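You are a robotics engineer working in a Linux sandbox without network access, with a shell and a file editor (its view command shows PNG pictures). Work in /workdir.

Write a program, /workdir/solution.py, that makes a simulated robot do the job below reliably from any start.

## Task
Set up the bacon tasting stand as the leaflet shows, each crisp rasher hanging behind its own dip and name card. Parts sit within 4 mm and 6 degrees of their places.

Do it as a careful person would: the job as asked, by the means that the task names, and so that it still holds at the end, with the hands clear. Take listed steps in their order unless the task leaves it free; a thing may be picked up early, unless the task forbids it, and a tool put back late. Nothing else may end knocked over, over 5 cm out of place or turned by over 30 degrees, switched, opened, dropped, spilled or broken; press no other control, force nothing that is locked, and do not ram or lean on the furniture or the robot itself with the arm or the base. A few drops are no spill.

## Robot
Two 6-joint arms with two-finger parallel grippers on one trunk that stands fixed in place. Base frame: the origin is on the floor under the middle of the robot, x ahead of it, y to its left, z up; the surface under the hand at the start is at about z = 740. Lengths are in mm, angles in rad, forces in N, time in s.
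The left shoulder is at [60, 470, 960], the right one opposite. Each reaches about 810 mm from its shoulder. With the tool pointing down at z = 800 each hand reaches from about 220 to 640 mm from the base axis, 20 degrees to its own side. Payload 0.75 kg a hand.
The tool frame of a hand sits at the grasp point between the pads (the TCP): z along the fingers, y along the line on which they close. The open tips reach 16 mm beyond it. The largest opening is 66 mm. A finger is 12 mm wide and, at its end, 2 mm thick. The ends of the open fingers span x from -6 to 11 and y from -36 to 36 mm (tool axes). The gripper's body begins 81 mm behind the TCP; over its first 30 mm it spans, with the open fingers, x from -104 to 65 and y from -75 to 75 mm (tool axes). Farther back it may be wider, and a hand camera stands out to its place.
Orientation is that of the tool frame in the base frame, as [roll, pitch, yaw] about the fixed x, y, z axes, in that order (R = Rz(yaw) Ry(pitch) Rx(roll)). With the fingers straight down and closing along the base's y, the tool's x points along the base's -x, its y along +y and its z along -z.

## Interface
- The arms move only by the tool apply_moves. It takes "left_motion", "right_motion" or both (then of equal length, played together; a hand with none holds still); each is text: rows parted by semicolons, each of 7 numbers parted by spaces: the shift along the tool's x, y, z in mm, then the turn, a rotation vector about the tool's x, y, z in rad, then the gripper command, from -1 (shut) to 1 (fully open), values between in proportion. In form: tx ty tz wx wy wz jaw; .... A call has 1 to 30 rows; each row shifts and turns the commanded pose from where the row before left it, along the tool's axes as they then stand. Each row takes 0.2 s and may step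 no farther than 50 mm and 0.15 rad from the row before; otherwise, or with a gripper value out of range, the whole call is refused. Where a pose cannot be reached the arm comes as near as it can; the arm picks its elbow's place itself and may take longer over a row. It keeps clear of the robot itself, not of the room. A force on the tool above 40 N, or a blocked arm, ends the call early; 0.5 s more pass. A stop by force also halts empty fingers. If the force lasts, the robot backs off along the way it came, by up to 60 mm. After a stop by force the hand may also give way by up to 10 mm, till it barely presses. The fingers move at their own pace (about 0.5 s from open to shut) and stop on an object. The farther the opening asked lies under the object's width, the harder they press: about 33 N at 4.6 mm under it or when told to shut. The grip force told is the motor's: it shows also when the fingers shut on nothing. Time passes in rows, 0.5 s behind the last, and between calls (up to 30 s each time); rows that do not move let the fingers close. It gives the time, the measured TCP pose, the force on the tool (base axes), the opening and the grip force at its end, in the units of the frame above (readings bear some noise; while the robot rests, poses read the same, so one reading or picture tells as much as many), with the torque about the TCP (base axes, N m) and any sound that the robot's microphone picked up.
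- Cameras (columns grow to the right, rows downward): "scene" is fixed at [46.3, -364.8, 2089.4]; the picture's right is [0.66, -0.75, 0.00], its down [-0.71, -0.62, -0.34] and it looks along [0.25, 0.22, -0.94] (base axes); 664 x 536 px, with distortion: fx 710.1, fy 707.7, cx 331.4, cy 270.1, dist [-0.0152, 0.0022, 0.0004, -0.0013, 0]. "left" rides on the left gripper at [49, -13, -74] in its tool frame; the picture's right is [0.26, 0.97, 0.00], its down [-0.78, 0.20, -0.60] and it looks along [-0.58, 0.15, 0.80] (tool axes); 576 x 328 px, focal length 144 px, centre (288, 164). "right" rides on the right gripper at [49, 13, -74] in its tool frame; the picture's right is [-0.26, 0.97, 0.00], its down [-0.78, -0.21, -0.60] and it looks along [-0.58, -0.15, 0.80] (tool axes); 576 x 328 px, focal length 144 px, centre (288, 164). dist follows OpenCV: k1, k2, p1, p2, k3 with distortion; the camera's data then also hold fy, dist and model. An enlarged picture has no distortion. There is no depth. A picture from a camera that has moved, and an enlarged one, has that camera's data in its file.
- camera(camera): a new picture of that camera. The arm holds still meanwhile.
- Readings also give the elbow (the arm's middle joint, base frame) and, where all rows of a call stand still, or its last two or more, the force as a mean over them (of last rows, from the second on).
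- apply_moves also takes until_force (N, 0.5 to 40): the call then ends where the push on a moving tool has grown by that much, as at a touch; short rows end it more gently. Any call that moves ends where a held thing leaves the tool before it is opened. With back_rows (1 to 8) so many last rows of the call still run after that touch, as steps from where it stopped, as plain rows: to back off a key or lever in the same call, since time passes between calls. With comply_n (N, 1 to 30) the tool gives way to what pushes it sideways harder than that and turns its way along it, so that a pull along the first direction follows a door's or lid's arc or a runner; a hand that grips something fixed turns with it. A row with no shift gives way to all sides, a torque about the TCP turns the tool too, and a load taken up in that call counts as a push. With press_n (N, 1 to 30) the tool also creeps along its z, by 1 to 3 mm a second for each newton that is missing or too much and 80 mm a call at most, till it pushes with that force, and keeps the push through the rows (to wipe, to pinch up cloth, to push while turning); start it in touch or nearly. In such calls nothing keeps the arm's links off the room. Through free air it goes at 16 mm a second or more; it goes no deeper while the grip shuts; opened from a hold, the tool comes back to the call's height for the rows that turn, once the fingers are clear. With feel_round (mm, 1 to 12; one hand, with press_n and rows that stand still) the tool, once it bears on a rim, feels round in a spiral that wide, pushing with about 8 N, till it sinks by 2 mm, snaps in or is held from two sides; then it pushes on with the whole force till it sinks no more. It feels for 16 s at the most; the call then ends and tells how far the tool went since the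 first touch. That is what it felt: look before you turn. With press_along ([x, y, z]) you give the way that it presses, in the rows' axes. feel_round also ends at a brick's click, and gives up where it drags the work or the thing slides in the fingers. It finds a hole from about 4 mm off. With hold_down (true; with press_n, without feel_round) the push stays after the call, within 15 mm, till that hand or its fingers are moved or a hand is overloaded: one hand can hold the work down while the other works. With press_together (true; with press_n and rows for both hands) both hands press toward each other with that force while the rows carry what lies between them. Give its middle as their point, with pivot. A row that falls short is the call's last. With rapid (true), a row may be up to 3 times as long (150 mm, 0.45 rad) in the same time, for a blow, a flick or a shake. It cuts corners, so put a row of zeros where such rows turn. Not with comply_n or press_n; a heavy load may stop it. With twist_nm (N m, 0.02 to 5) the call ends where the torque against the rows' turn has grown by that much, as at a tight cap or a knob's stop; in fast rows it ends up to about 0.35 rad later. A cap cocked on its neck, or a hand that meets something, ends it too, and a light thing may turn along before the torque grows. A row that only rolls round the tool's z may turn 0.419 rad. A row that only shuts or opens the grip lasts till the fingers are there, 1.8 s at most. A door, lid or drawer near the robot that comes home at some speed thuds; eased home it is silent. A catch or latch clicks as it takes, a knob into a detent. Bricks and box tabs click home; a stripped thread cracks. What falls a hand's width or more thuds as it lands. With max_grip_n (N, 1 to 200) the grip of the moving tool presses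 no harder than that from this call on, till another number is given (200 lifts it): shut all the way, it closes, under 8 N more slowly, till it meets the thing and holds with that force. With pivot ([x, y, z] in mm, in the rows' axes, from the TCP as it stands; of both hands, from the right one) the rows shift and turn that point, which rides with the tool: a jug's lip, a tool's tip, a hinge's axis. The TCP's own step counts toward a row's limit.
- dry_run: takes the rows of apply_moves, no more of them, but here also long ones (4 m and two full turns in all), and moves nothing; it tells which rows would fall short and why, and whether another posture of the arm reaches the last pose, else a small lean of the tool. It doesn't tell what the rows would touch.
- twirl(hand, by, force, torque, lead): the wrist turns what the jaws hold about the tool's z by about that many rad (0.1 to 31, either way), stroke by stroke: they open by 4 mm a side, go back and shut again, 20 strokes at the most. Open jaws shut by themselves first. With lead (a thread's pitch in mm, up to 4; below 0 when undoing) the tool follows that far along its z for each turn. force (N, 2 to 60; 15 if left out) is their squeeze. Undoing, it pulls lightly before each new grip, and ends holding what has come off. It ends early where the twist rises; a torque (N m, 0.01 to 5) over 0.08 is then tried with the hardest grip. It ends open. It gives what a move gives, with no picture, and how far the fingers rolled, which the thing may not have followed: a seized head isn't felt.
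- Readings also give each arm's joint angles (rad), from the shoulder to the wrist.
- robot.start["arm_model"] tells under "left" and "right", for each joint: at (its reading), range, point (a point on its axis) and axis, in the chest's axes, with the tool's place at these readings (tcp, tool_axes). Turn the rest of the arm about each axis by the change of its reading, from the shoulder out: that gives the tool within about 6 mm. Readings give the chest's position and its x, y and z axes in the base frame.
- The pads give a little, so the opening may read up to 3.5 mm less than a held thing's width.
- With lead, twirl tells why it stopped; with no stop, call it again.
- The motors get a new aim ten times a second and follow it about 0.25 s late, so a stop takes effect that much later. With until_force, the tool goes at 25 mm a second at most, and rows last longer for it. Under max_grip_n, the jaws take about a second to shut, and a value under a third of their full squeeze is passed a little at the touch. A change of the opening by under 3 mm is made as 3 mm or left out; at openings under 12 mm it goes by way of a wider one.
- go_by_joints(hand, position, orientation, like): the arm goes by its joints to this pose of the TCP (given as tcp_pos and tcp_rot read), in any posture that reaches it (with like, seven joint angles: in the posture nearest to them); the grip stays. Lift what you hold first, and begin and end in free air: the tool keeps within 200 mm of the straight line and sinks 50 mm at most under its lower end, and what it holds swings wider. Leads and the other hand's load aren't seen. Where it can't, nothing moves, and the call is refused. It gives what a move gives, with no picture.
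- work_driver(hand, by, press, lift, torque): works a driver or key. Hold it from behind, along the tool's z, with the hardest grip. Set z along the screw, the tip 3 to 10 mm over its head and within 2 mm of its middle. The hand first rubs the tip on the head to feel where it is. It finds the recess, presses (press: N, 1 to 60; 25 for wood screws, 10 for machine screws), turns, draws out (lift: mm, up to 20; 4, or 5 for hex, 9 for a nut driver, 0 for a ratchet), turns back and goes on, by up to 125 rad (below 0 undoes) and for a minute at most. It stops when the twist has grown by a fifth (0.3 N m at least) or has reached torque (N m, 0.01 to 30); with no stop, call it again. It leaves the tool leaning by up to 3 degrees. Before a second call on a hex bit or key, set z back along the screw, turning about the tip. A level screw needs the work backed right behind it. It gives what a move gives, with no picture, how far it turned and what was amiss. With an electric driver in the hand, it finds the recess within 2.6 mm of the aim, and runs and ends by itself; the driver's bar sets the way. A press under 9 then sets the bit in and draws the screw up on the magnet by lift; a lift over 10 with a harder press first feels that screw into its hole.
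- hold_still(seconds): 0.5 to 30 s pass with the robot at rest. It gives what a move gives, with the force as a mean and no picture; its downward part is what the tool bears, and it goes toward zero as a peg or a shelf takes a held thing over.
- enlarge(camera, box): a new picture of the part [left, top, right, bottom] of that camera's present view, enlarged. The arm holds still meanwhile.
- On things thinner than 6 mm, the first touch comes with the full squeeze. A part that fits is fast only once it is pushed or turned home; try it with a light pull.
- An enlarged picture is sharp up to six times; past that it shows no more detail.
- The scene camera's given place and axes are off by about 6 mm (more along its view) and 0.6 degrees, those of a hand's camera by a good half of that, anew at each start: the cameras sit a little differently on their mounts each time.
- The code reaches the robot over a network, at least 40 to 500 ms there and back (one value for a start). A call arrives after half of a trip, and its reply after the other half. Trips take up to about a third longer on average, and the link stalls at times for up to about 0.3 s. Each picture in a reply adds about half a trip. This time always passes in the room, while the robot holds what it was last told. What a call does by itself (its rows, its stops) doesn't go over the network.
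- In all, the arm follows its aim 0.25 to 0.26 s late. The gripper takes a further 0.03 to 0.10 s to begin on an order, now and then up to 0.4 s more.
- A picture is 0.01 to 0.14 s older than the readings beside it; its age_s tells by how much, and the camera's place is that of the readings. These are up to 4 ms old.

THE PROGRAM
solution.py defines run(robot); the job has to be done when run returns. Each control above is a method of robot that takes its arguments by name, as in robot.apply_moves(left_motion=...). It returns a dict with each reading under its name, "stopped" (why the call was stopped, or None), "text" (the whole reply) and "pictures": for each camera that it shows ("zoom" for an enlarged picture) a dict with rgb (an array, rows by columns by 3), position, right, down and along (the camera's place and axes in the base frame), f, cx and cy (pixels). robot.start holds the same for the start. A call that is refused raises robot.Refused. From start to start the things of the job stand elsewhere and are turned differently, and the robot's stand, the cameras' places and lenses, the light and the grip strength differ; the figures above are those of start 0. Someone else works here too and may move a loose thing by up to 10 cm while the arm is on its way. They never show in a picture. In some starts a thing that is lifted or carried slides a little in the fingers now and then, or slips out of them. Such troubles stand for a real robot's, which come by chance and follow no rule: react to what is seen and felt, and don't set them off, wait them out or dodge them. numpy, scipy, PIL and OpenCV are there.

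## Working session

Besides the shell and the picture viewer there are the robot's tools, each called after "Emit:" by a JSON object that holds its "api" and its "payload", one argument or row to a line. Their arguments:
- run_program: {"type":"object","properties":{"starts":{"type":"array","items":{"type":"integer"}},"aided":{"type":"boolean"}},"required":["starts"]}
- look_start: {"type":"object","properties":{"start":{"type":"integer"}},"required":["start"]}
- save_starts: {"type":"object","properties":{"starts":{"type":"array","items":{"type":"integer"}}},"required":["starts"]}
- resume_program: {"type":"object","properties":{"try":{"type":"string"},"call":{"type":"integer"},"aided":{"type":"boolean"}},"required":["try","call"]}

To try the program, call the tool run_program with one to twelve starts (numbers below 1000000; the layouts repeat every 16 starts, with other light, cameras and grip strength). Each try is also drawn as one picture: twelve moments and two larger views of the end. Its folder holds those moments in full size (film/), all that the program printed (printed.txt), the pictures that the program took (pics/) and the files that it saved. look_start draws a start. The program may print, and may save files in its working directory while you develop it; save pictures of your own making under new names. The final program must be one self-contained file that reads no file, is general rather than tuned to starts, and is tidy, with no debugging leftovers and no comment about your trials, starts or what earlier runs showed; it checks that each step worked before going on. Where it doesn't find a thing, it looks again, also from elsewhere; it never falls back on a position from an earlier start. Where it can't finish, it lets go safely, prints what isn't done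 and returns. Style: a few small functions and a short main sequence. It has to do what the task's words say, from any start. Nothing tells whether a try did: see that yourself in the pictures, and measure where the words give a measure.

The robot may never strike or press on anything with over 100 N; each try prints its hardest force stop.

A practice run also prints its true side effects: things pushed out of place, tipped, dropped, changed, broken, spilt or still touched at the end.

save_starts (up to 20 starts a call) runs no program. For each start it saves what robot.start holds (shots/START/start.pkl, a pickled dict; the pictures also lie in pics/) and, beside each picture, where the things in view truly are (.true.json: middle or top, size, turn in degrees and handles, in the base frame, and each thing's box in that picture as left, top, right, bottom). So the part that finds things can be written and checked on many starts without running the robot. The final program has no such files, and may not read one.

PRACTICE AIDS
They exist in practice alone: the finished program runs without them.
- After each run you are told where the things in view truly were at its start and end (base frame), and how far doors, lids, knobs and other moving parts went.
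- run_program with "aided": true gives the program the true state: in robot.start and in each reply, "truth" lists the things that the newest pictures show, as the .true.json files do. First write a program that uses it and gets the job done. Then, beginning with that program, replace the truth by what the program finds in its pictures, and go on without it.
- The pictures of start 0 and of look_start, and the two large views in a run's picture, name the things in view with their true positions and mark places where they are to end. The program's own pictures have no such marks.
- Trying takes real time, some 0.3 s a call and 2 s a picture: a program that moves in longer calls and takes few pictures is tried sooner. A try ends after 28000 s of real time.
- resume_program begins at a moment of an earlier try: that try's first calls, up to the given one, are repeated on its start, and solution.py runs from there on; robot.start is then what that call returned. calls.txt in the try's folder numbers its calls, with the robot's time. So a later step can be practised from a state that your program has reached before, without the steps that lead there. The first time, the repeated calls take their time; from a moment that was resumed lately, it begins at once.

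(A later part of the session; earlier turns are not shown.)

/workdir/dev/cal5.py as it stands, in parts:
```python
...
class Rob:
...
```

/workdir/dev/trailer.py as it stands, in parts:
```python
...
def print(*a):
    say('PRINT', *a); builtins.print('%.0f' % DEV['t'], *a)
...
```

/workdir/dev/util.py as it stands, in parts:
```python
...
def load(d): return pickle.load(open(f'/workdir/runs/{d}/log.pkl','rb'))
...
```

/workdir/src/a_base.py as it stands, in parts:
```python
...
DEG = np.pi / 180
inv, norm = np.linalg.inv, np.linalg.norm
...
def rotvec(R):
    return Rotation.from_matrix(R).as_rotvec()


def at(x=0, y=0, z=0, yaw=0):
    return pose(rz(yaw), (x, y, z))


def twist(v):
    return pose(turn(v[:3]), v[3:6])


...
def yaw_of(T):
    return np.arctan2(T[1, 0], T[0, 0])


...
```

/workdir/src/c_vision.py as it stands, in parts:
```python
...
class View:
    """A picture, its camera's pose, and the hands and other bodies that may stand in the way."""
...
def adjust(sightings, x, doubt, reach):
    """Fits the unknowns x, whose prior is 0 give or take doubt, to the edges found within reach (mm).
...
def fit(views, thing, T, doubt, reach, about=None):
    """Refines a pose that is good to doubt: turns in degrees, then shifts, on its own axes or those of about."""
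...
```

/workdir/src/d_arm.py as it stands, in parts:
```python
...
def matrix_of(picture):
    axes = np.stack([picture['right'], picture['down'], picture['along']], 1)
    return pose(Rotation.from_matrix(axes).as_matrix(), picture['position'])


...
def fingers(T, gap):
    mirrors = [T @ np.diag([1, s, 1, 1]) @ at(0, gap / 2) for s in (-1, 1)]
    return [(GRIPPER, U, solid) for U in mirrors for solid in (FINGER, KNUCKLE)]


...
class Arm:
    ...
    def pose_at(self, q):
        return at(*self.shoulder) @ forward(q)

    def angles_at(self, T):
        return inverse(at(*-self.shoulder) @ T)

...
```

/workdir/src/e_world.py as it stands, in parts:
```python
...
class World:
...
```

View /workdir/tmp/a.png

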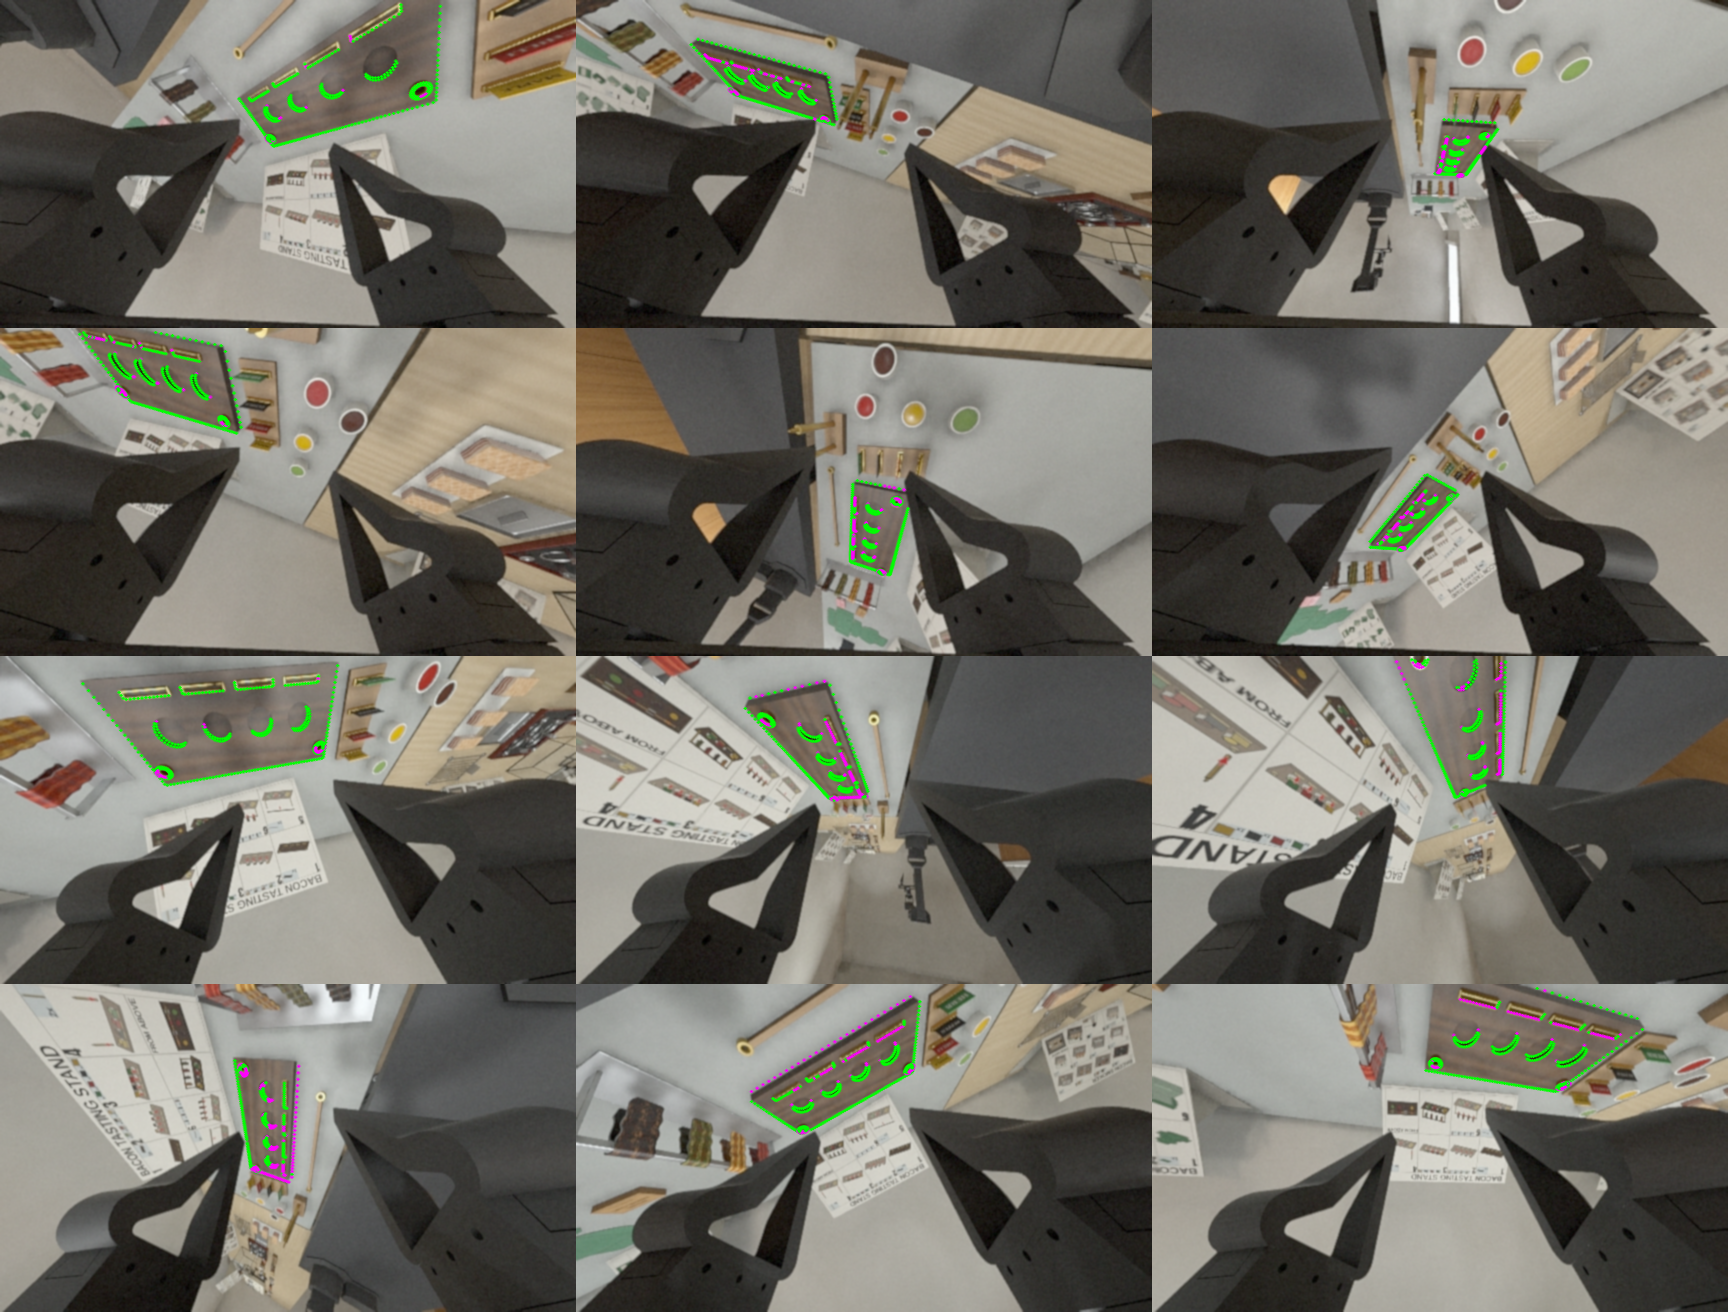

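```bash
cd /workdir/dev; cat > cal6.py <<'E'
from cal5 import *
for run,k in(('006_start10',10),('006_start5',5)):
    L=load(run);w=World(Rob(k));t=[t for t in L[0]['truth'] if 'stand' in t['name']][0];S=at(*t['centre'][:2],740,t['yaw']*DEG)
    X,S2=pickle.load(open('../tmp/cal.pkl','rb'))[run]
    doubt=np.r_[.02,15,15,([.03]*6+[.006]*3+[4]*3)*2];d=inv(S)@S2;x=np.r_[yaw_of(d),d[:2,3],X['left'],X['right']]
    stand=lambda x:S@at(x[1],x[2],0,x[0])
    for sel in (0,1):
      sight=[];looks=[]
      for arm in w.arms:
        own=3+12*(arm.side=='right')
        for p in [p for p in L if p['cam']==arm.side and 'r' in p][sel::2]:
            q=arm.angles_at(matrix_of(p)@inv(arm.given_mount));view=View(p,matrix_of(p),fingers(arm.pose_at(q),66));looks.append((arm,q,view))
            tool=lambda x,view=view,arm=arm,own=own:view.T@inv(arm.given_mount@twist(x[own+6:]))
            sight+=[(view,w.stand,lambda x,tool=tool,arm=arm,q=q,own=own:tool(x)@inv(arm.pose_at(q+x[own:own+6]))@stand(x))]
      sh,x=adjust(sight,x,doubt,4)
      print(run,len(sight),'f',round(looks[0][2].f),'%.2f'%sh,x[0]/DEG,x[1:3],'\n',x[3:12]/DEG,x[12:15],'\n',x[15:24]/DEG,x[24:])
      R=[]
      for (view,_,place),(arm,q,_) in zip(sight,looks):
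            T=place(x);s,U=fit([view],w.stand,T,(2,2,2,8,8,8),3);D=T@inv(U);R.append(np.r_[(D@view.T-view.T)[:3,3],rotvec(D[:3,:3])/DEG,(T-U)[:3,3]])
            if sel and k==10 and len(R)%2:print('   ',arm.side,q,'%.2f'%s,R[-1])
      print('  mean',np.mean(R,0),'\n  std',np.std(R,0))
E
python cal6.py
```

```text
006_start10 56 f 144 0.83 0.08437258314429742 [ 1.72 -0.93] 
 [-0.12 -0.1   0.21 -0.12 -0.18 -2.35  0.03  0.26  0.08] [0.35 0.58 8.04] 
 [ 1.38 -0.07  0.46 -4.35 -0.18 -0.5   0.02  0.1   0.07] [-2.38  0.06 -0.43]
  mean [-3.45  0.44 -0.87 -0.08 -0.63  0.01 -0.22  0.13  0.15] 
  std [2.75 1.53 1.35 0.28 0.47 0.14 0.44 0.39 0.57]
006_start10 56 f 289 0.89 0.05890227217324726 [ 1.55 -1.03] 
 [-0.11 -0.01  0.11 -0.13 -0.12 -2.36  0.08  0.22  0.04] [0.58 1.   7.9 ] 
 [ 1.4   0.06  0.32 -4.33 -0.1  -0.47  0.07  0.13  0.09] [-2.46  0.59 -0.73]
    left [-1.03  0.58  1.04  0.16  1.11 -0.86] 0.93 [-3.44 -1.29 -1.97  0.16 -0.67  0.09  0.02 -0.21 -0.22]
    left [-0.51  0.38  1.38 -0.24  1.01  0.55] 0.93 [ 0.64 -0.4   0.27 -0.03  0.23  0.04 -0.3  -0.56  0.36]
    left [-0.94  0.59  1.    0.02  1.38  0.91] 0.96 [-2.02 -0.79 -0.35  0.16 -0.38  0.04  0.04  0.14 -0.09]
    left [-0.76  0.95  0.77 -0.18  1.04  0.51] 0.73 [ 0.34 -0.19  0.15  0.09  0.12  0.04  0.11  0.08 -0.08]
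    left [-0.89  0.11  1.82  0.11  0.78  0.23] 0.93 [-4.11 -0.5  -0.79  0.14 -0.64  0.1  -0.71  0.45  0.48]
    left [-0.84  0.6   0.99 -0.13  1.15  0.56] 0.90 [-0.6  -0.66 -0.17  0.13 -0.12  0.04  0.1   0.07 -0.33]
    left [-0.77  0.14  1.78 -0.1   0.79  0.82] 0.93 [-2.57 -0.34  0.09  0.1  -0.45  0.01 -0.44  0.17  0.59]
    left [-0.73  0.02  1.95 -0.15  0.77  1.4 ] 0.92 [-2.84 -0.21  1.39  0.2  -0.3   0.07 -1.05  0.92  0.95]
    left [-0.86  0.74  0.74  0.01  1.66 -0.75] 0.94 [-3.05 -0.39 -0.87  0.03 -0.58  0.09  0.14 -0.04  0.21]
    left [-0.85  0.38  1.44  0.23  0.95 -0.42] 0.96 [-1.44 -0.56 -0.68  0.05 -0.33  0.05  0.21 -0.23 -0.2 ]
    left [-0.99  0.62  0.99  0.06  1.38  0.45] 0.97 [-3.29 -0.39 -1.2   0.12 -0.63 -0.   -0.22  0.18  0.03]
    left [-0.93  0.5   1.21 -0.02  1.27 -1.08] 0.94 [-6.54 -1.36 -2.58  0.22 -1.29  0.13  0.01  0.11  0.71]
    left [-0.93  0.77  1.15  0.23  0.82 -1.53] 0.95 [-0.51 -0.63 -0.2   0.21 -0.19  0.09  0.12  0.11 -0.09]
    left [-0.97  0.57  1.5  -0.1   0.64  0.69] 0.82 [-1.64 -1.07 -3.28  0.1  -0.9  -0.09  0.54 -1.04 -1.29]
    right [ 0.73  0.69  1.04 -0.    1.23  1.07] 0.97 [-0.86  1.47 -0.5  -0.32 -0.27 -0.09  0.26  0.07 -0.33]
    right [ 0.56  0.56  0.96  0.01  1.63 -0.03] 0.97 [-1.62  1.38  0.4  -0.17 -0.26 -0.11  0.16  0.33  0.07]
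    right [0.67 0.79 0.67 0.   1.7  0.86] 0.98 [-1.97  1.76 -0.33 -0.26 -0.35 -0.08 -0.11  0.41 -0.36]
    right [0.89 0.46 1.18 0.21 1.13 0.35] 0.94 [-4.69  2.43 -2.27 -0.3  -0.8  -0.14 -0.27  0.39 -0.19]
    right [ 0.7   0.89  0.73  0.    1.53 -0.83] 0.93 [ 0.92  1.16  0.1  -0.28  0.18 -0.15  0.49  0.09 -0.35]
    right [ 0.68  0.34  1.69  0.31  0.74 -0.01] 0.91 [-3.07  1.15 -1.4  -0.24 -0.74 -0.07 -0.13  0.06 -0.2 ]
    right [ 0.79  0.68  0.92  0.    1.56 -0.38] 0.97 [-1.89  1.19 -0.42 -0.19 -0.34 -0.08 -0.09  0.15 -0.25]
    right [ 0.72  0.72  0.75 -0.05  1.53  1.42] 0.94 [-1.35  2.45 -0.94 -0.45 -0.33 -0.1   0.44 -0.02 -0.9 ]
    right [ 0.65  0.54  1.4   0.23  0.8  -0.01] 0.86 [-0.53  0.63 -0.35 -0.2  -0.2  -0.07  0.28 -0.15 -0.42]
    right [0.76 0.71 0.81 0.01 1.45 0.73] 0.97 [-0.86  1.73 -0.71 -0.28 -0.22 -0.07  0.27  0.25 -0.56]
    right [ 0.69  0.57  0.97  0.01  1.6  -1.23] 0.98 [-0.05  1.75  0.1  -0.29  0.04 -0.12  0.05  0.11 -0.61]
    right [ 0.64  0.23  1.62  0.02  1.12 -0.17] 0.96 [-4.15  1.56 -0.59 -0.24 -0.72 -0.14 -0.24  0.1   0.17]
    right [ 0.85  0.96  0.79 -0.02  1.22 -0.04] 0.87 [ 0.56  0.59 -0.1  -0.21  0.03 -0.08  0.46 -0.11 -0.09]
    right [0.69 0.65 1.09 0.01 1.4  0.39] 0.95 [-1.23  0.94 -0.31 -0.19 -0.3  -0.09  0.14  0.02 -0.22]
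  mean [-2.13  0.4  -0.69 -0.07 -0.41 -0.02 -0.02  0.07 -0.07] 
  std [1.91 1.17 1.03 0.21 0.37 0.09 0.33 0.3  0.43]
006_start5 56 f 144 0.87 -0.785578135827459 [ 5.18 -4.84] 
 [-0.41 -0.14  0.09 -1.31 -1.15  0.01 -0.02 -0.01 -0.01] [-0.35  4.74 -0.67] 
 [-1.66 -0.09  0.03  1.53  3.64  0.58 -0.65 -0.01  0.03] [-1.78 -0.36 -0.85]
  mean [-1.66 -0.29 -0.78  0.06 -0.29  0.02 -0.21  0.05  0.17] 
  std [2.5  0.96 1.08 0.16 0.45 0.11 0.43 0.36 0.5 ]
006_start5 56 f 289 0.91 -0.7751425860761492 [ 5.05 -4.82] 
 [-0.39 -0.07  0.   -1.32 -1.08  0.01 -0.01 -0.02 -0.01] [-0.42  4.86 -0.76] 
 [-1.63  0.04 -0.08  1.51  3.66  0.6  -0.6   0.    0.05] [-1.88 -0.07 -1.14]
  mean [-0.45 -0.11 -0.33  0.04 -0.06 -0.01 -0.14  0.01  0.19] 
  std [1.68 0.64 0.63 0.12 0.31 0.07 0.31 0.27 0.33]
```

```bash
cd /workdir && ls && wc -l src/*.py dev/*.py && cat build.sh && cat src/a_base.py src/b_things.py
```

```text
__pycache__
build.sh
dev
pics
runs
shots
solution.py
src
start0
tmp
   101 src/a_base.py
   262 src/b_things.py
   159 src/c_vision.py
   180 src/d_arm.py
   131 src/e_world.py
   109 src/f_travel.py
   115 src/g_plan.py
   160 src/h_work.py
    33 dev/ba.py
    14 dev/cal1.py
    33 dev/cal2.py
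    34 dev/cal3.py
    43 dev/cal4.py
    38 dev/cal5.py
    21 dev/cal6.py
    29 dev/dyn.py
    22 dev/dyn2.py
   105 dev/fit0.py
    33 dev/kin0.py
    11 dev/lay.py
    40 dev/lib.py
     5 dev/only.py
    17 dev/p_servo.py
    65 dev/p_survey.py
    49 dev/plib.py
     9 dev/plot.py
    33 dev/probe_geo.py
    17 dev/s1.py
    33 dev/s2.py
    18 dev/s3.py
    23 dev/s4.py
    31 dev/shape.py
    19 dev/t2.py
     8 dev/t3.py
    18 dev/t4.py
    13 dev/t5.py
    30 dev/t_plan.py
    16 dev/t_survey.py
   108 dev/trailer.py
    31 dev/util.py
     3 dev/v1.py
     6 dev/v10.py
     6 dev/v11.py
     6 dev/v12.py
     5 dev/v13.py
    16 dev/v2.py
    15 dev/v3.py
    10 dev/v4.py
     6 dev/v5.py
     4 dev/v6.py
    21 dev/v7.py
     3 dev/v8.py
    19 dev/v9.py
    28 dev/views.py
  2364 total
#!/bin/bash
cd /workdir; cat src/[a-z]_*.py > solution.py
[ "$1" = dev ] && cat dev/trailer.py >> solution.py
[ -n "$2" ] && cat "$2" >> solution.py
python -m py_compile solution.py && wc -l solution.py
"""Sets up the bacon tasting stand in the leaflet's order: cups, cards, posts, rail, rashers.

Lengths are in mm and poses are 4 x 4 matrices. Every thing is found by fitting a model of its
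edges to the pictures; the arms are calibrated against the stand before the work begins.
"""
import itertools
from dataclasses import dataclass, replace

import cv2
import numpy as np
from scipy.optimize import least_squares, linear_sum_assignment
from scipy.spatial import ConvexHull
from scipy.spatial.transform import Rotation

TABLE = 740.0
DEG = np.pi / 180
inv, norm = np.linalg.inv, np.linalg.norm


class Trouble(Exception):
    """A step did not work out."""


# ---------------------------------------------------------------- poses and kinematics

def pose(rotation=np.eye(3), position=(0, 0, 0)):
    T = np.eye(4)
    T[:3, :3], T[:3, 3] = rotation, position
    return T


def rz(a):
    c, s = np.cos(a), np.sin(a)
    return np.array([[c, -s, 0], [s, c, 0], [0, 0, 1]])


def ry(a):
    c, s = np.cos(a), np.sin(a)
    return np.array([[c, 0, s], [0, 1, 0], [-s, 0, c]])


def turn(vector):
    return cv2.Rodrigues(np.array(vector, float))[0]


def rotvec(R):
    return Rotation.from_matrix(R).as_rotvec()


def at(x=0, y=0, z=0, yaw=0):
    return pose(rz(yaw), (x, y, z))


def twist(v):
    return pose(turn(v[:3]), v[3:6])


def carry(T, points):
    return np.asarray(points, float) @ T[:3, :3].T + T[:3, 3]


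def wrap(angle):
    return (angle + np.pi) % (2 * np.pi) - np.pi


def yaw_of(T):
    return np.arctan2(T[1, 0], T[0, 0])


def lean_of(T):
    return np.arccos(np.clip(T[2, 2], -1, 1))


def grid(*axes):
    return np.array(list(itertools.product(*axes)), float)


def spread(half, step):
    return np.arange(-(half // step), half // step + 1) * step


UPPER_ARM, FOREARM, HAND = np.array([59.55, 0, 300]), 300.0, 199.7


def forward(q):
    """The tool's pose from the shoulder at these joint angles."""
    upper = rz(q[0]) @ ry(q[1])
    fore = upper @ ry(q[2])
    tool = fore @ rz(q[3]) @ ry(q[4]) @ rz(q[5])
    return pose(tool, upper @ UPPER_ARM + FOREARM * fore[:, 2] + HAND * tool[:, 2])


def inverse(T):
    """The elbow-up joint angles of a tool pose; the elbow is straight where it is out of reach."""
    wrist, a, crank = T[:3, 3] - HAND * T[:3, 2], norm(UPPER_ARM), np.arctan2(*UPPER_ARM[::2])
    bend = np.arccos(np.clip((wrist @ wrist - a * a - FOREARM ** 2) / (2 * a * FOREARM), -1, 1))
    swing = np.arctan2(wrist[1], wrist[0])
    lift = np.arctan2(norm(wrist[:2]), wrist[2]) - np.arctan2(FOREARM * np.sin(bend), a + FOREARM * np.cos(bend))
    M = (rz(swing) @ ry(lift + bend)).T @ T[:3, :3]
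    return np.array([swing, lift - crank, bend + crank, np.arctan2(M[1, 2], M[0, 2]),
                     np.arccos(np.clip(M[2, 2], -1, 1)), np.arctan2(M[2, 1], -M[2, 0])])


# ---------------------------------------------------------------- shapes
# An edge is a row of: point, tangent, direction to the inside, colour step towards the inside.

def tone(*rgb):
    return np.array(rgb) / norm(rgb)


DARK, LIGHT, ANY = tone(-1, -1, -1), tone(1, 1, 1), np.zeros(3)
BRASS, WOOD, VIVID = tone(.55, .25, -.8), tone(.5, -.1, -.85), tone(.1, -.3, -1)


def stroke(a, b, inward, colour, spacing=4):
    a, b = np.array(a, float), np.array(b, float)
    n = max(3, int(norm(b - a) / spacing))
    rest = np.full((n, 9), [*(b - a) / norm(b - a), *inward, *colour])
    return np.hstack([a + (np.arange(n)[:, None] + .5) / n * (b - a), rest])


def ring(centre, radius, colour, n=24):
    a = np.arange(n) * 2 * np.pi / n
    out = np.stack([np.cos(a), np.sin(a), 0 * a], 1)
    return np.hstack([centre + radius * out, out @ rz(-np.pi / 2), -out, np.full((n, 3), colour)])


def polygon(corners, colour, spacing=4):
    corners = np.array(corners, float)
    return np.vstack([stroke(a, b, corners.mean(0) - (a + b) / 2, colour, spacing)
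                      for a, b in zip(corners, np.roll(corners, 1, 0))])


def rectangle(x, y, half_x, half_y, z, colour, spacing=4):
    edges = polygon([(x + i * half_x, y + j * half_y, z) for i, j in ((1, 1), (-1, 1), (-1, -1), (1, -1))], colour, spacing)
    edges[:, 6:9] /= norm(edges[:, 6:9], axis=1, keepdims=True)
    return edges


def moved(edges, T):
    return np.hstack([carry(T, edges[:, :3]), edges[:, 3:6] @ T[:3, :3].T, edges[:, 6:9] @ T[:3, :3].T, edges[:, 9:]])


def far(edges, eye, slope=0.0):
    """Those edges whose inside is turned to the eye; a negative slope takes more of them."""
    sight = eye - edges[:, :3]
    return edges[np.sum(sight * edges[:, 6:9], 1) > slope * abs(sight[:, 2])]


def near(edges, eye, slope=0.0):
    sight = eye - edges[:, :3]
    return edges[np.sum(sight * edges[:, 6:9], 1) <= slope * abs(sight[:, 2])]


def flanks(eye, radius, low, high, colour, spacing=3):
    """The two outlines of an upright cylinder."""
    half, spacing = np.arccos(radius / max(norm(eye[:2]), radius)), spacing * norm(eye - [0, 0, high]) / (norm(eye[:2]) + 1)
    outs = [rz(np.arctan2(eye[1], eye[0]) + s * half)[:, 0] for s in (-1, 1)]
    return np.vstack([stroke(radius * o + [0, 0, low], radius * o + [0, 0, high], -o, colour, spacing) for o in outs])


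def outline(eye, low, high, colour, spacing=4, along=(0, 1, 2), inner=False):
    """A box's outline; with inner, also the edges between two faces that are both in sight."""
    ends, found = np.array([low, high], float), [np.zeros((0, 12))]
    seen = np.array([eye < ends[0], eye > ends[1]])
    for k, s, t in itertools.product(along, (0, 1), (0, 1)):
        i, j = (k + 1) % 3, (k + 2) % 3
        both = seen[s, i] and seen[t, j]
        if seen[s, i] != seen[t, j] or (inner and both):
            a, inward = ends.copy(), np.zeros(3)
            a[:, i], a[:, j], inward[i], inward[j] = ends[s, i], ends[t, j], 1 - 2 * s, 1 - 2 * t
            found.append(stroke(*a, inward, ANY if both else colour, spacing))
    return np.vstack(found)


class Solid:
    """A convex body."""

    def __init__(self, corners):
        self.corners = np.array(corners, float)
        self.planes = np.unique(ConvexHull(self.corners).equations.round(6), axis=0)


def box(low, high):
    return Solid(grid(*zip(low, high)))


def column(x, y, radius, low, high):
    return Solid(np.vstack([ring((x, y, z), radius * 1.02, ANY, 12)[:, :3] for z in (low, high)]))


class Bodies:
    """Solids in their places, each with its owner: a list of (owner, pose, solid)."""

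    def __init__(self, placed):
        self.owners = [owner for owner, _, _ in placed]
        self.corners = [carry(T, solid.corners) for _, T, solid in placed]
        self.planes = [solid.planes @ inv(T) for _, T, solid in placed]
        self.packed = [(np.vstack(rows), np.cumsum([0] + [len(r) for r in rows[:-1]])) if placed else None
                       for rows in (self.corners, self.planes)]

    def beyond(self, other):
        """For each of these solids and each of the other's, how far the latter lies outside a face of the former."""
        (planes, plane_starts), (corners, corner_starts) = self.packed[1], other.packed[0]
        heights = planes[:, :3] @ corners.T + planes[:, 3:]
        return np.maximum.reduceat(np.minimum.reduceat(heights, corner_starts, 1), plane_starts, 0)

    def gap(self, other):
        return np.maximum(self.beyond(other), other.beyond(self).T).min()


# ---------------------------------------------------------------- the things of the job

COLUMNS = {'maple': -120, 'pepper': -40, 'chilli': 40, 'herb': 120}
BOARD, WELL_Y, WELL_Z, SLOT_Y, SOCKET_X, SOCKET_Y, SOCKET_Z, SHOULDER = 22, -12, 10, -68, 168, 50, 10, 150
SOCKETS, HOLDER_SLOTS = (-SOCKET_X, SOCKET_X), (-72, -24, 24, 72)
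STAND_FACE, STAND_FOOT = rectangle(0, 0, 190, 85, BOARD - .4, DARK, 7), rectangle(0, 0, 190, 85, 0, DARK, 14)
WELL_RIMS = np.vstack([ring((x, WELL_Y, BOARD - .4), 24, DARK, 32) for x in COLUMNS.values()])
STAND_LIPS = np.vstack([rectangle(x, SLOT_Y, 31.05, 4.8, 31.25, LIGHT, 5) for x in COLUMNS.values()])
SOCKET_RIMS = np.vstack([ring((x, SOCKET_Y, 36), r, c) for x in SOCKETS for r, c in ((13, LIGHT), (9.6, DARK))])
HOLDER_LIPS = np.vstack([rectangle(0, y, 31.05, 4.8, 21.25, LIGHT, 8) for y in HOLDER_SLOTS])
EYE_RIMS, EYE_FEET, EYE_HOLES = (np.vstack([ring((x, 0, z), r, c) for x in SOCKETS])
                                 for z, r, c in ((14, 10.3, BRASS), (0, 10.3, BRASS), (14, 6.35, DARK)))
SHEET = pose(turn([61.2 * DEG, 0, 0]), (0, 0, 3))


def stand_edges(eye):
    rims = far(WELL_RIMS, eye, .15)
    floors = rims * ([1] * 9 + [-1] * 3) - 12.4 * np.eye(12)[2]
    return [far(STAND_FACE, eye), near(STAND_FOOT, eye, -.15), rims, floors, far(STAND_LIPS, eye, -.05), SOCKET_RIMS]


def leaflet_edges(eye):
    return [moved(edges, SHEET) for edges in (rectangle(0, 151.5, 210, 151.5, 0, ANY, 20), rectangle(152, 64, 45, 20.5, 0, DARK, 8),
                                              polygon([(-196, 189, 0), (-117, 173, 0), (-105, 195, 0), (-182, 210, 0)], DARK, 8))]


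def rack_edges(eye):
    return [rectangle(0, 0, 144.5, 39.5, 3, ANY, 8), outline(eye, (-130, -5, 106), (130, 5, 116), ANY, 12, along=[0]),
            *[outline(eye, (x - 1.5, -11.5, 3), (x + 1.5, 11.5, 116), ANY, 12) for x in (-135, 135)]]


def holder_edges(eye):
    return [outline(eye, (-37.7, -89.7, 0), (37.7, 89.7, 12), WOOD, 6), far(HOLDER_LIPS, eye, -.05)]


def block_edges(eye):
    return [outline(eye, (-50, -25, 0), (50, 25, 29.6), WOOD)]


def cup_edges(eye):
    return [ring((0, 0, 35), 20.25, VIVID, 36), far(ring((0, 0, 35), 22.8, LIGHT, 36), eye, -.1),
            flanks(eye, 23, 5, 33, ANY, 2), near(ring((0, 0, 2), 22.8, ANY, 36), eye, -.2)]


def card_edges(eye):
    return [outline(eye, (-27.9, -.9, 0), (27.9, .9, 44), VIVID, 2, inner=True)]


def post_edges(eye):
    top = ring((0, 0, SHOULDER), 7, BRASS, 16)
    return [flanks(eye, 7, 3, SHOULDER, BRASS, 2.5), flanks(eye, 3.45, SHOULDER + 3, 163, BRASS, 2), far(top, eye, -.1),
            near(top, eye, -.1) * ([1] * 9 + [0] * 3), near(ring((0, 0, .5), 6.8, ANY, 32), eye, -.03)]


def rail_edges(eye):
    return [outline(eye, (-156, -5, 2), (156, 5, 12), WOOD, 4, along=[0]), EYE_HOLES,
            far(EYE_RIMS[abs(EYE_RIMS[:, 0]) > 160], eye, -.1), near(EYE_FEET[abs(EYE_FEET[:, 0]) > 160], eye, -.15)]


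def rasher_edges(eye):
    end = np.sign(eye[0])
    found = [stroke((-14.7 * end, -6, 1.8), (-14.7 * end, 6, 1.8), (end, 0, 0), VIVID, 1.2),
             stroke((14.7 * end, -5, 0), (14.7 * end, 5, 0), (-end, 0, 1), VIVID, 1.2)]
    for s in (-1, 1):
        if s * eye[1] > 8.3 - eye[2] / 15:
            found += [stroke((x, s * 8.3, -3), (x, s * 11, -45), (-x, 0, 0), VIVID, 5) for x in (-14.7, 14.7)]
        else:
            found += [stroke((-13, s * 7.8, 1), (13, s * 7.8, 1), (0, -s, -1), VIVID, 2.5),
                      stroke((14.7 * end, s * 8.3, -3), (14.7 * end, s * 10, -30), (-end, -s, 0), ANY, 5)]
    return found


def finger_edges(eye):
    """The tips of the open fingers."""
    return [stroke(np.multiply(a, [1, s, 1]), np.multiply(b, [1, s, 1]), inward, DARK, 1.5) for s in (-1, 1)
            for a, b, inward in (((6.9, 36.3, 15), (12.8, 49, -14), (-1, -s, 0)), ((-1.5, 33, 15.5), (5.5, 33, 15.5), (0, 0, -1)),
                                 ((-2.9, 33, 15), (-10.6, 34.9, -14), (1, 0, 0)))]


@dataclass(eq=False)
class Kind:
    """What things of one sort look like, and how they are handled."""
    name: str
    edges: callable
    solids: list
    sketch: tuple = None         # how coarsely, and by how many of its groups of edges, it is searched for
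    period: float = 180          # degrees after which it looks the same; 0 if it is round
    core: object = None          # points that show its flavour's colour
    palette: dict = None         # those colours, as tint() gives them
    width: float = 0             # between the pads
    opening: float = 66
    force: float = 200
    depth: float = 0             # how far it sinks into the snug part of its seat
    lift: float = 0              # how far it must rise to be well clear
    grasps: tuple = ()           # the fingertips' x and z on it, and the hand's tilt in degrees
    leans: tuple = ((0,), (0,))  # sideways leans in degrees that it bears when taken and when put
    slopes: tuple = (0,)         # of its way out of the seat, along its x

    def __post_init__(self):
        self.corners = np.vstack([np.zeros(3)] + [solid.corners for solid in self.solids])
        self.radius, self.top = norm(self.corners[:, :2], axis=1).max(), self.corners[:, 2].max()

    def sketched(self, riders=()):
        """A stand-in to search for, with the (part, pose) that it bears."""
        return replace(self, edges=lambda eye: self.edges(eye)[:self.sketch[1]] + [
            moved(part.kind.seen_from(eye, seat)[::2], seat) for part, seat in riders])

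    def seen_from(self, eye, T):
        return np.vstack(self.edges(carry(inv(T), eye)))


STAND = Kind('stand', stand_edges, [box((-190, -85, 0), (190, 85, BOARD))]
             + [box((x - 31, SLOT_Y - 4.6, BOARD), (x + 31, SLOT_Y + 4.6, 31)) for x in COLUMNS.values()]
             + [column(x, SOCKET_Y, 12.6, BOARD, 36) for x in SOCKETS], (6.5, 2), 360)
LEAFLET = Kind('leaflet', leaflet_edges, [Solid([(x, y, z) for x in (-215, 215) for y, z in ((-5, 0), (145, 275), (230, 0))])], (8, 3), 360)
RACK = Kind('rack', rack_edges, [box((-145, -40, 0), (145, 40, 3)), box((-135, -5, 106), (135, 5, 116))]
            + [box((x - 2, -12, 3), (x + 2, 12, 117)) for x in (-135, 135)], (4.5, 4))
HOLDER = Kind('card holder', holder_edges, [box((-38, -90, 0), (38, 90, 12))]
              + [box((-31, y - 4.6, 12), (31, y + 4.6, 21)) for y in HOLDER_SLOTS], (4, 1))
BLOCK = Kind('post block', block_edges, [box((-50, -25, 0), (50, 25, 30))], (3.5, 1))
CUP = Kind('cup', cup_edges, [column(0, 0, 23, 0, 36)], (1.4, 4), 0, grid(spread(12, 4), spread(12, 4), [33]),
           {'maple': (1.25, .96), 'pepper': (.31, .1), 'chilli': (.78, .05), 'herb': (.5, .77)},
           46, 66, 15, 12, 27, [(0, 21, t) for t in (0, 10, 20, 28, 35, 42, 50)] + [(0, 27, 36), (0, 27, 43)])
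CARD = Kind('card', card_edges, [box((-28, -1, 0), (28, 1, 44))], None, 180, grid(spread(24, 4), [0], [18, 22, 32, 36, 40]),
            {'maple': (.59, .42), 'pepper': (.12, .08), 'chilli': (.45, .08), 'herb': (.1, .3)},
            2, 24, 200, 9.3, 24, [(x, 31, t) for x, t in ((0, 0), (0, 15), (0, 28), (-8, 35), (-16, 40))], ((0, 4, -4, 8, -8), (0, 3, -3, 6, -6)))
POST = Kind('post', post_edges, [column(0, 0, 7, 0, SHOULDER), column(0, 0, 3.5, SHOULDER, 171)], None, 0, None, None,
            14, 46, 200, 26, 41, [(0, z, t) for z, t in ((120, 10), (120, 25), (105, 40), (88, 50), (75, 60))])
RAIL = Kind('rail', rail_edges, [box((-158, -5, 2), (158, 5, 12))] + [column(x, 0, 10, 0, 14) for x in SOCKETS], (3.5, 4), 180, None, None,
            10, 36, 200, 21, 36, [(x, 4.5 + t / 30, t) for x, t in ((0, 0), (0, 15), (0, 28), (-25, 35), (-50, 38))], ((0, 4, -4, 8, -8), (0,)))
RASHER = Kind('rasher', rasher_edges, [Solid([(x, s * y, z) for x in (-15, 15) for s in (-1, 1) for y, z in ((8.4, 2), (16, -85))])],
              None, 180, grid(spread(10, 2), [-4, 0, 4], [-2, 1]),
              {'maple': (1.09, .63), 'pepper': (.29, .07), 'chilli': (.86, .14), 'herb': (.56, .48)},
              17, 42, 8, 10, 98, [(x, -8, t) for x, t in ((0, 0), (0, 15), (0, 28), (-4, 39))], ((0, 5, -5), (0, 8, -8, 15, -15)), (0, -.4, -.8))


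class Thing:
    """One thing: its pose T, the thing that it stands in or hangs on, and its pose on the finished stand."""

    def __init__(self, kind, label='', goal=None):
        self.kind, self.label, self.goal = kind, label, goal
        self.T, self.support, self.lost = np.eye(4), None, True

    def __str__(self):
        return ('the %s %s' % (self.label, self.kind.name)).replace('  ', ' ')

    @property
    def known(self):
        return not self.lost and (self.support is None or self.support.known)

    def bodies(self, T=None):
        return [(self, self.T if T is None else T, solid) for solid in self.kind.solids]
```

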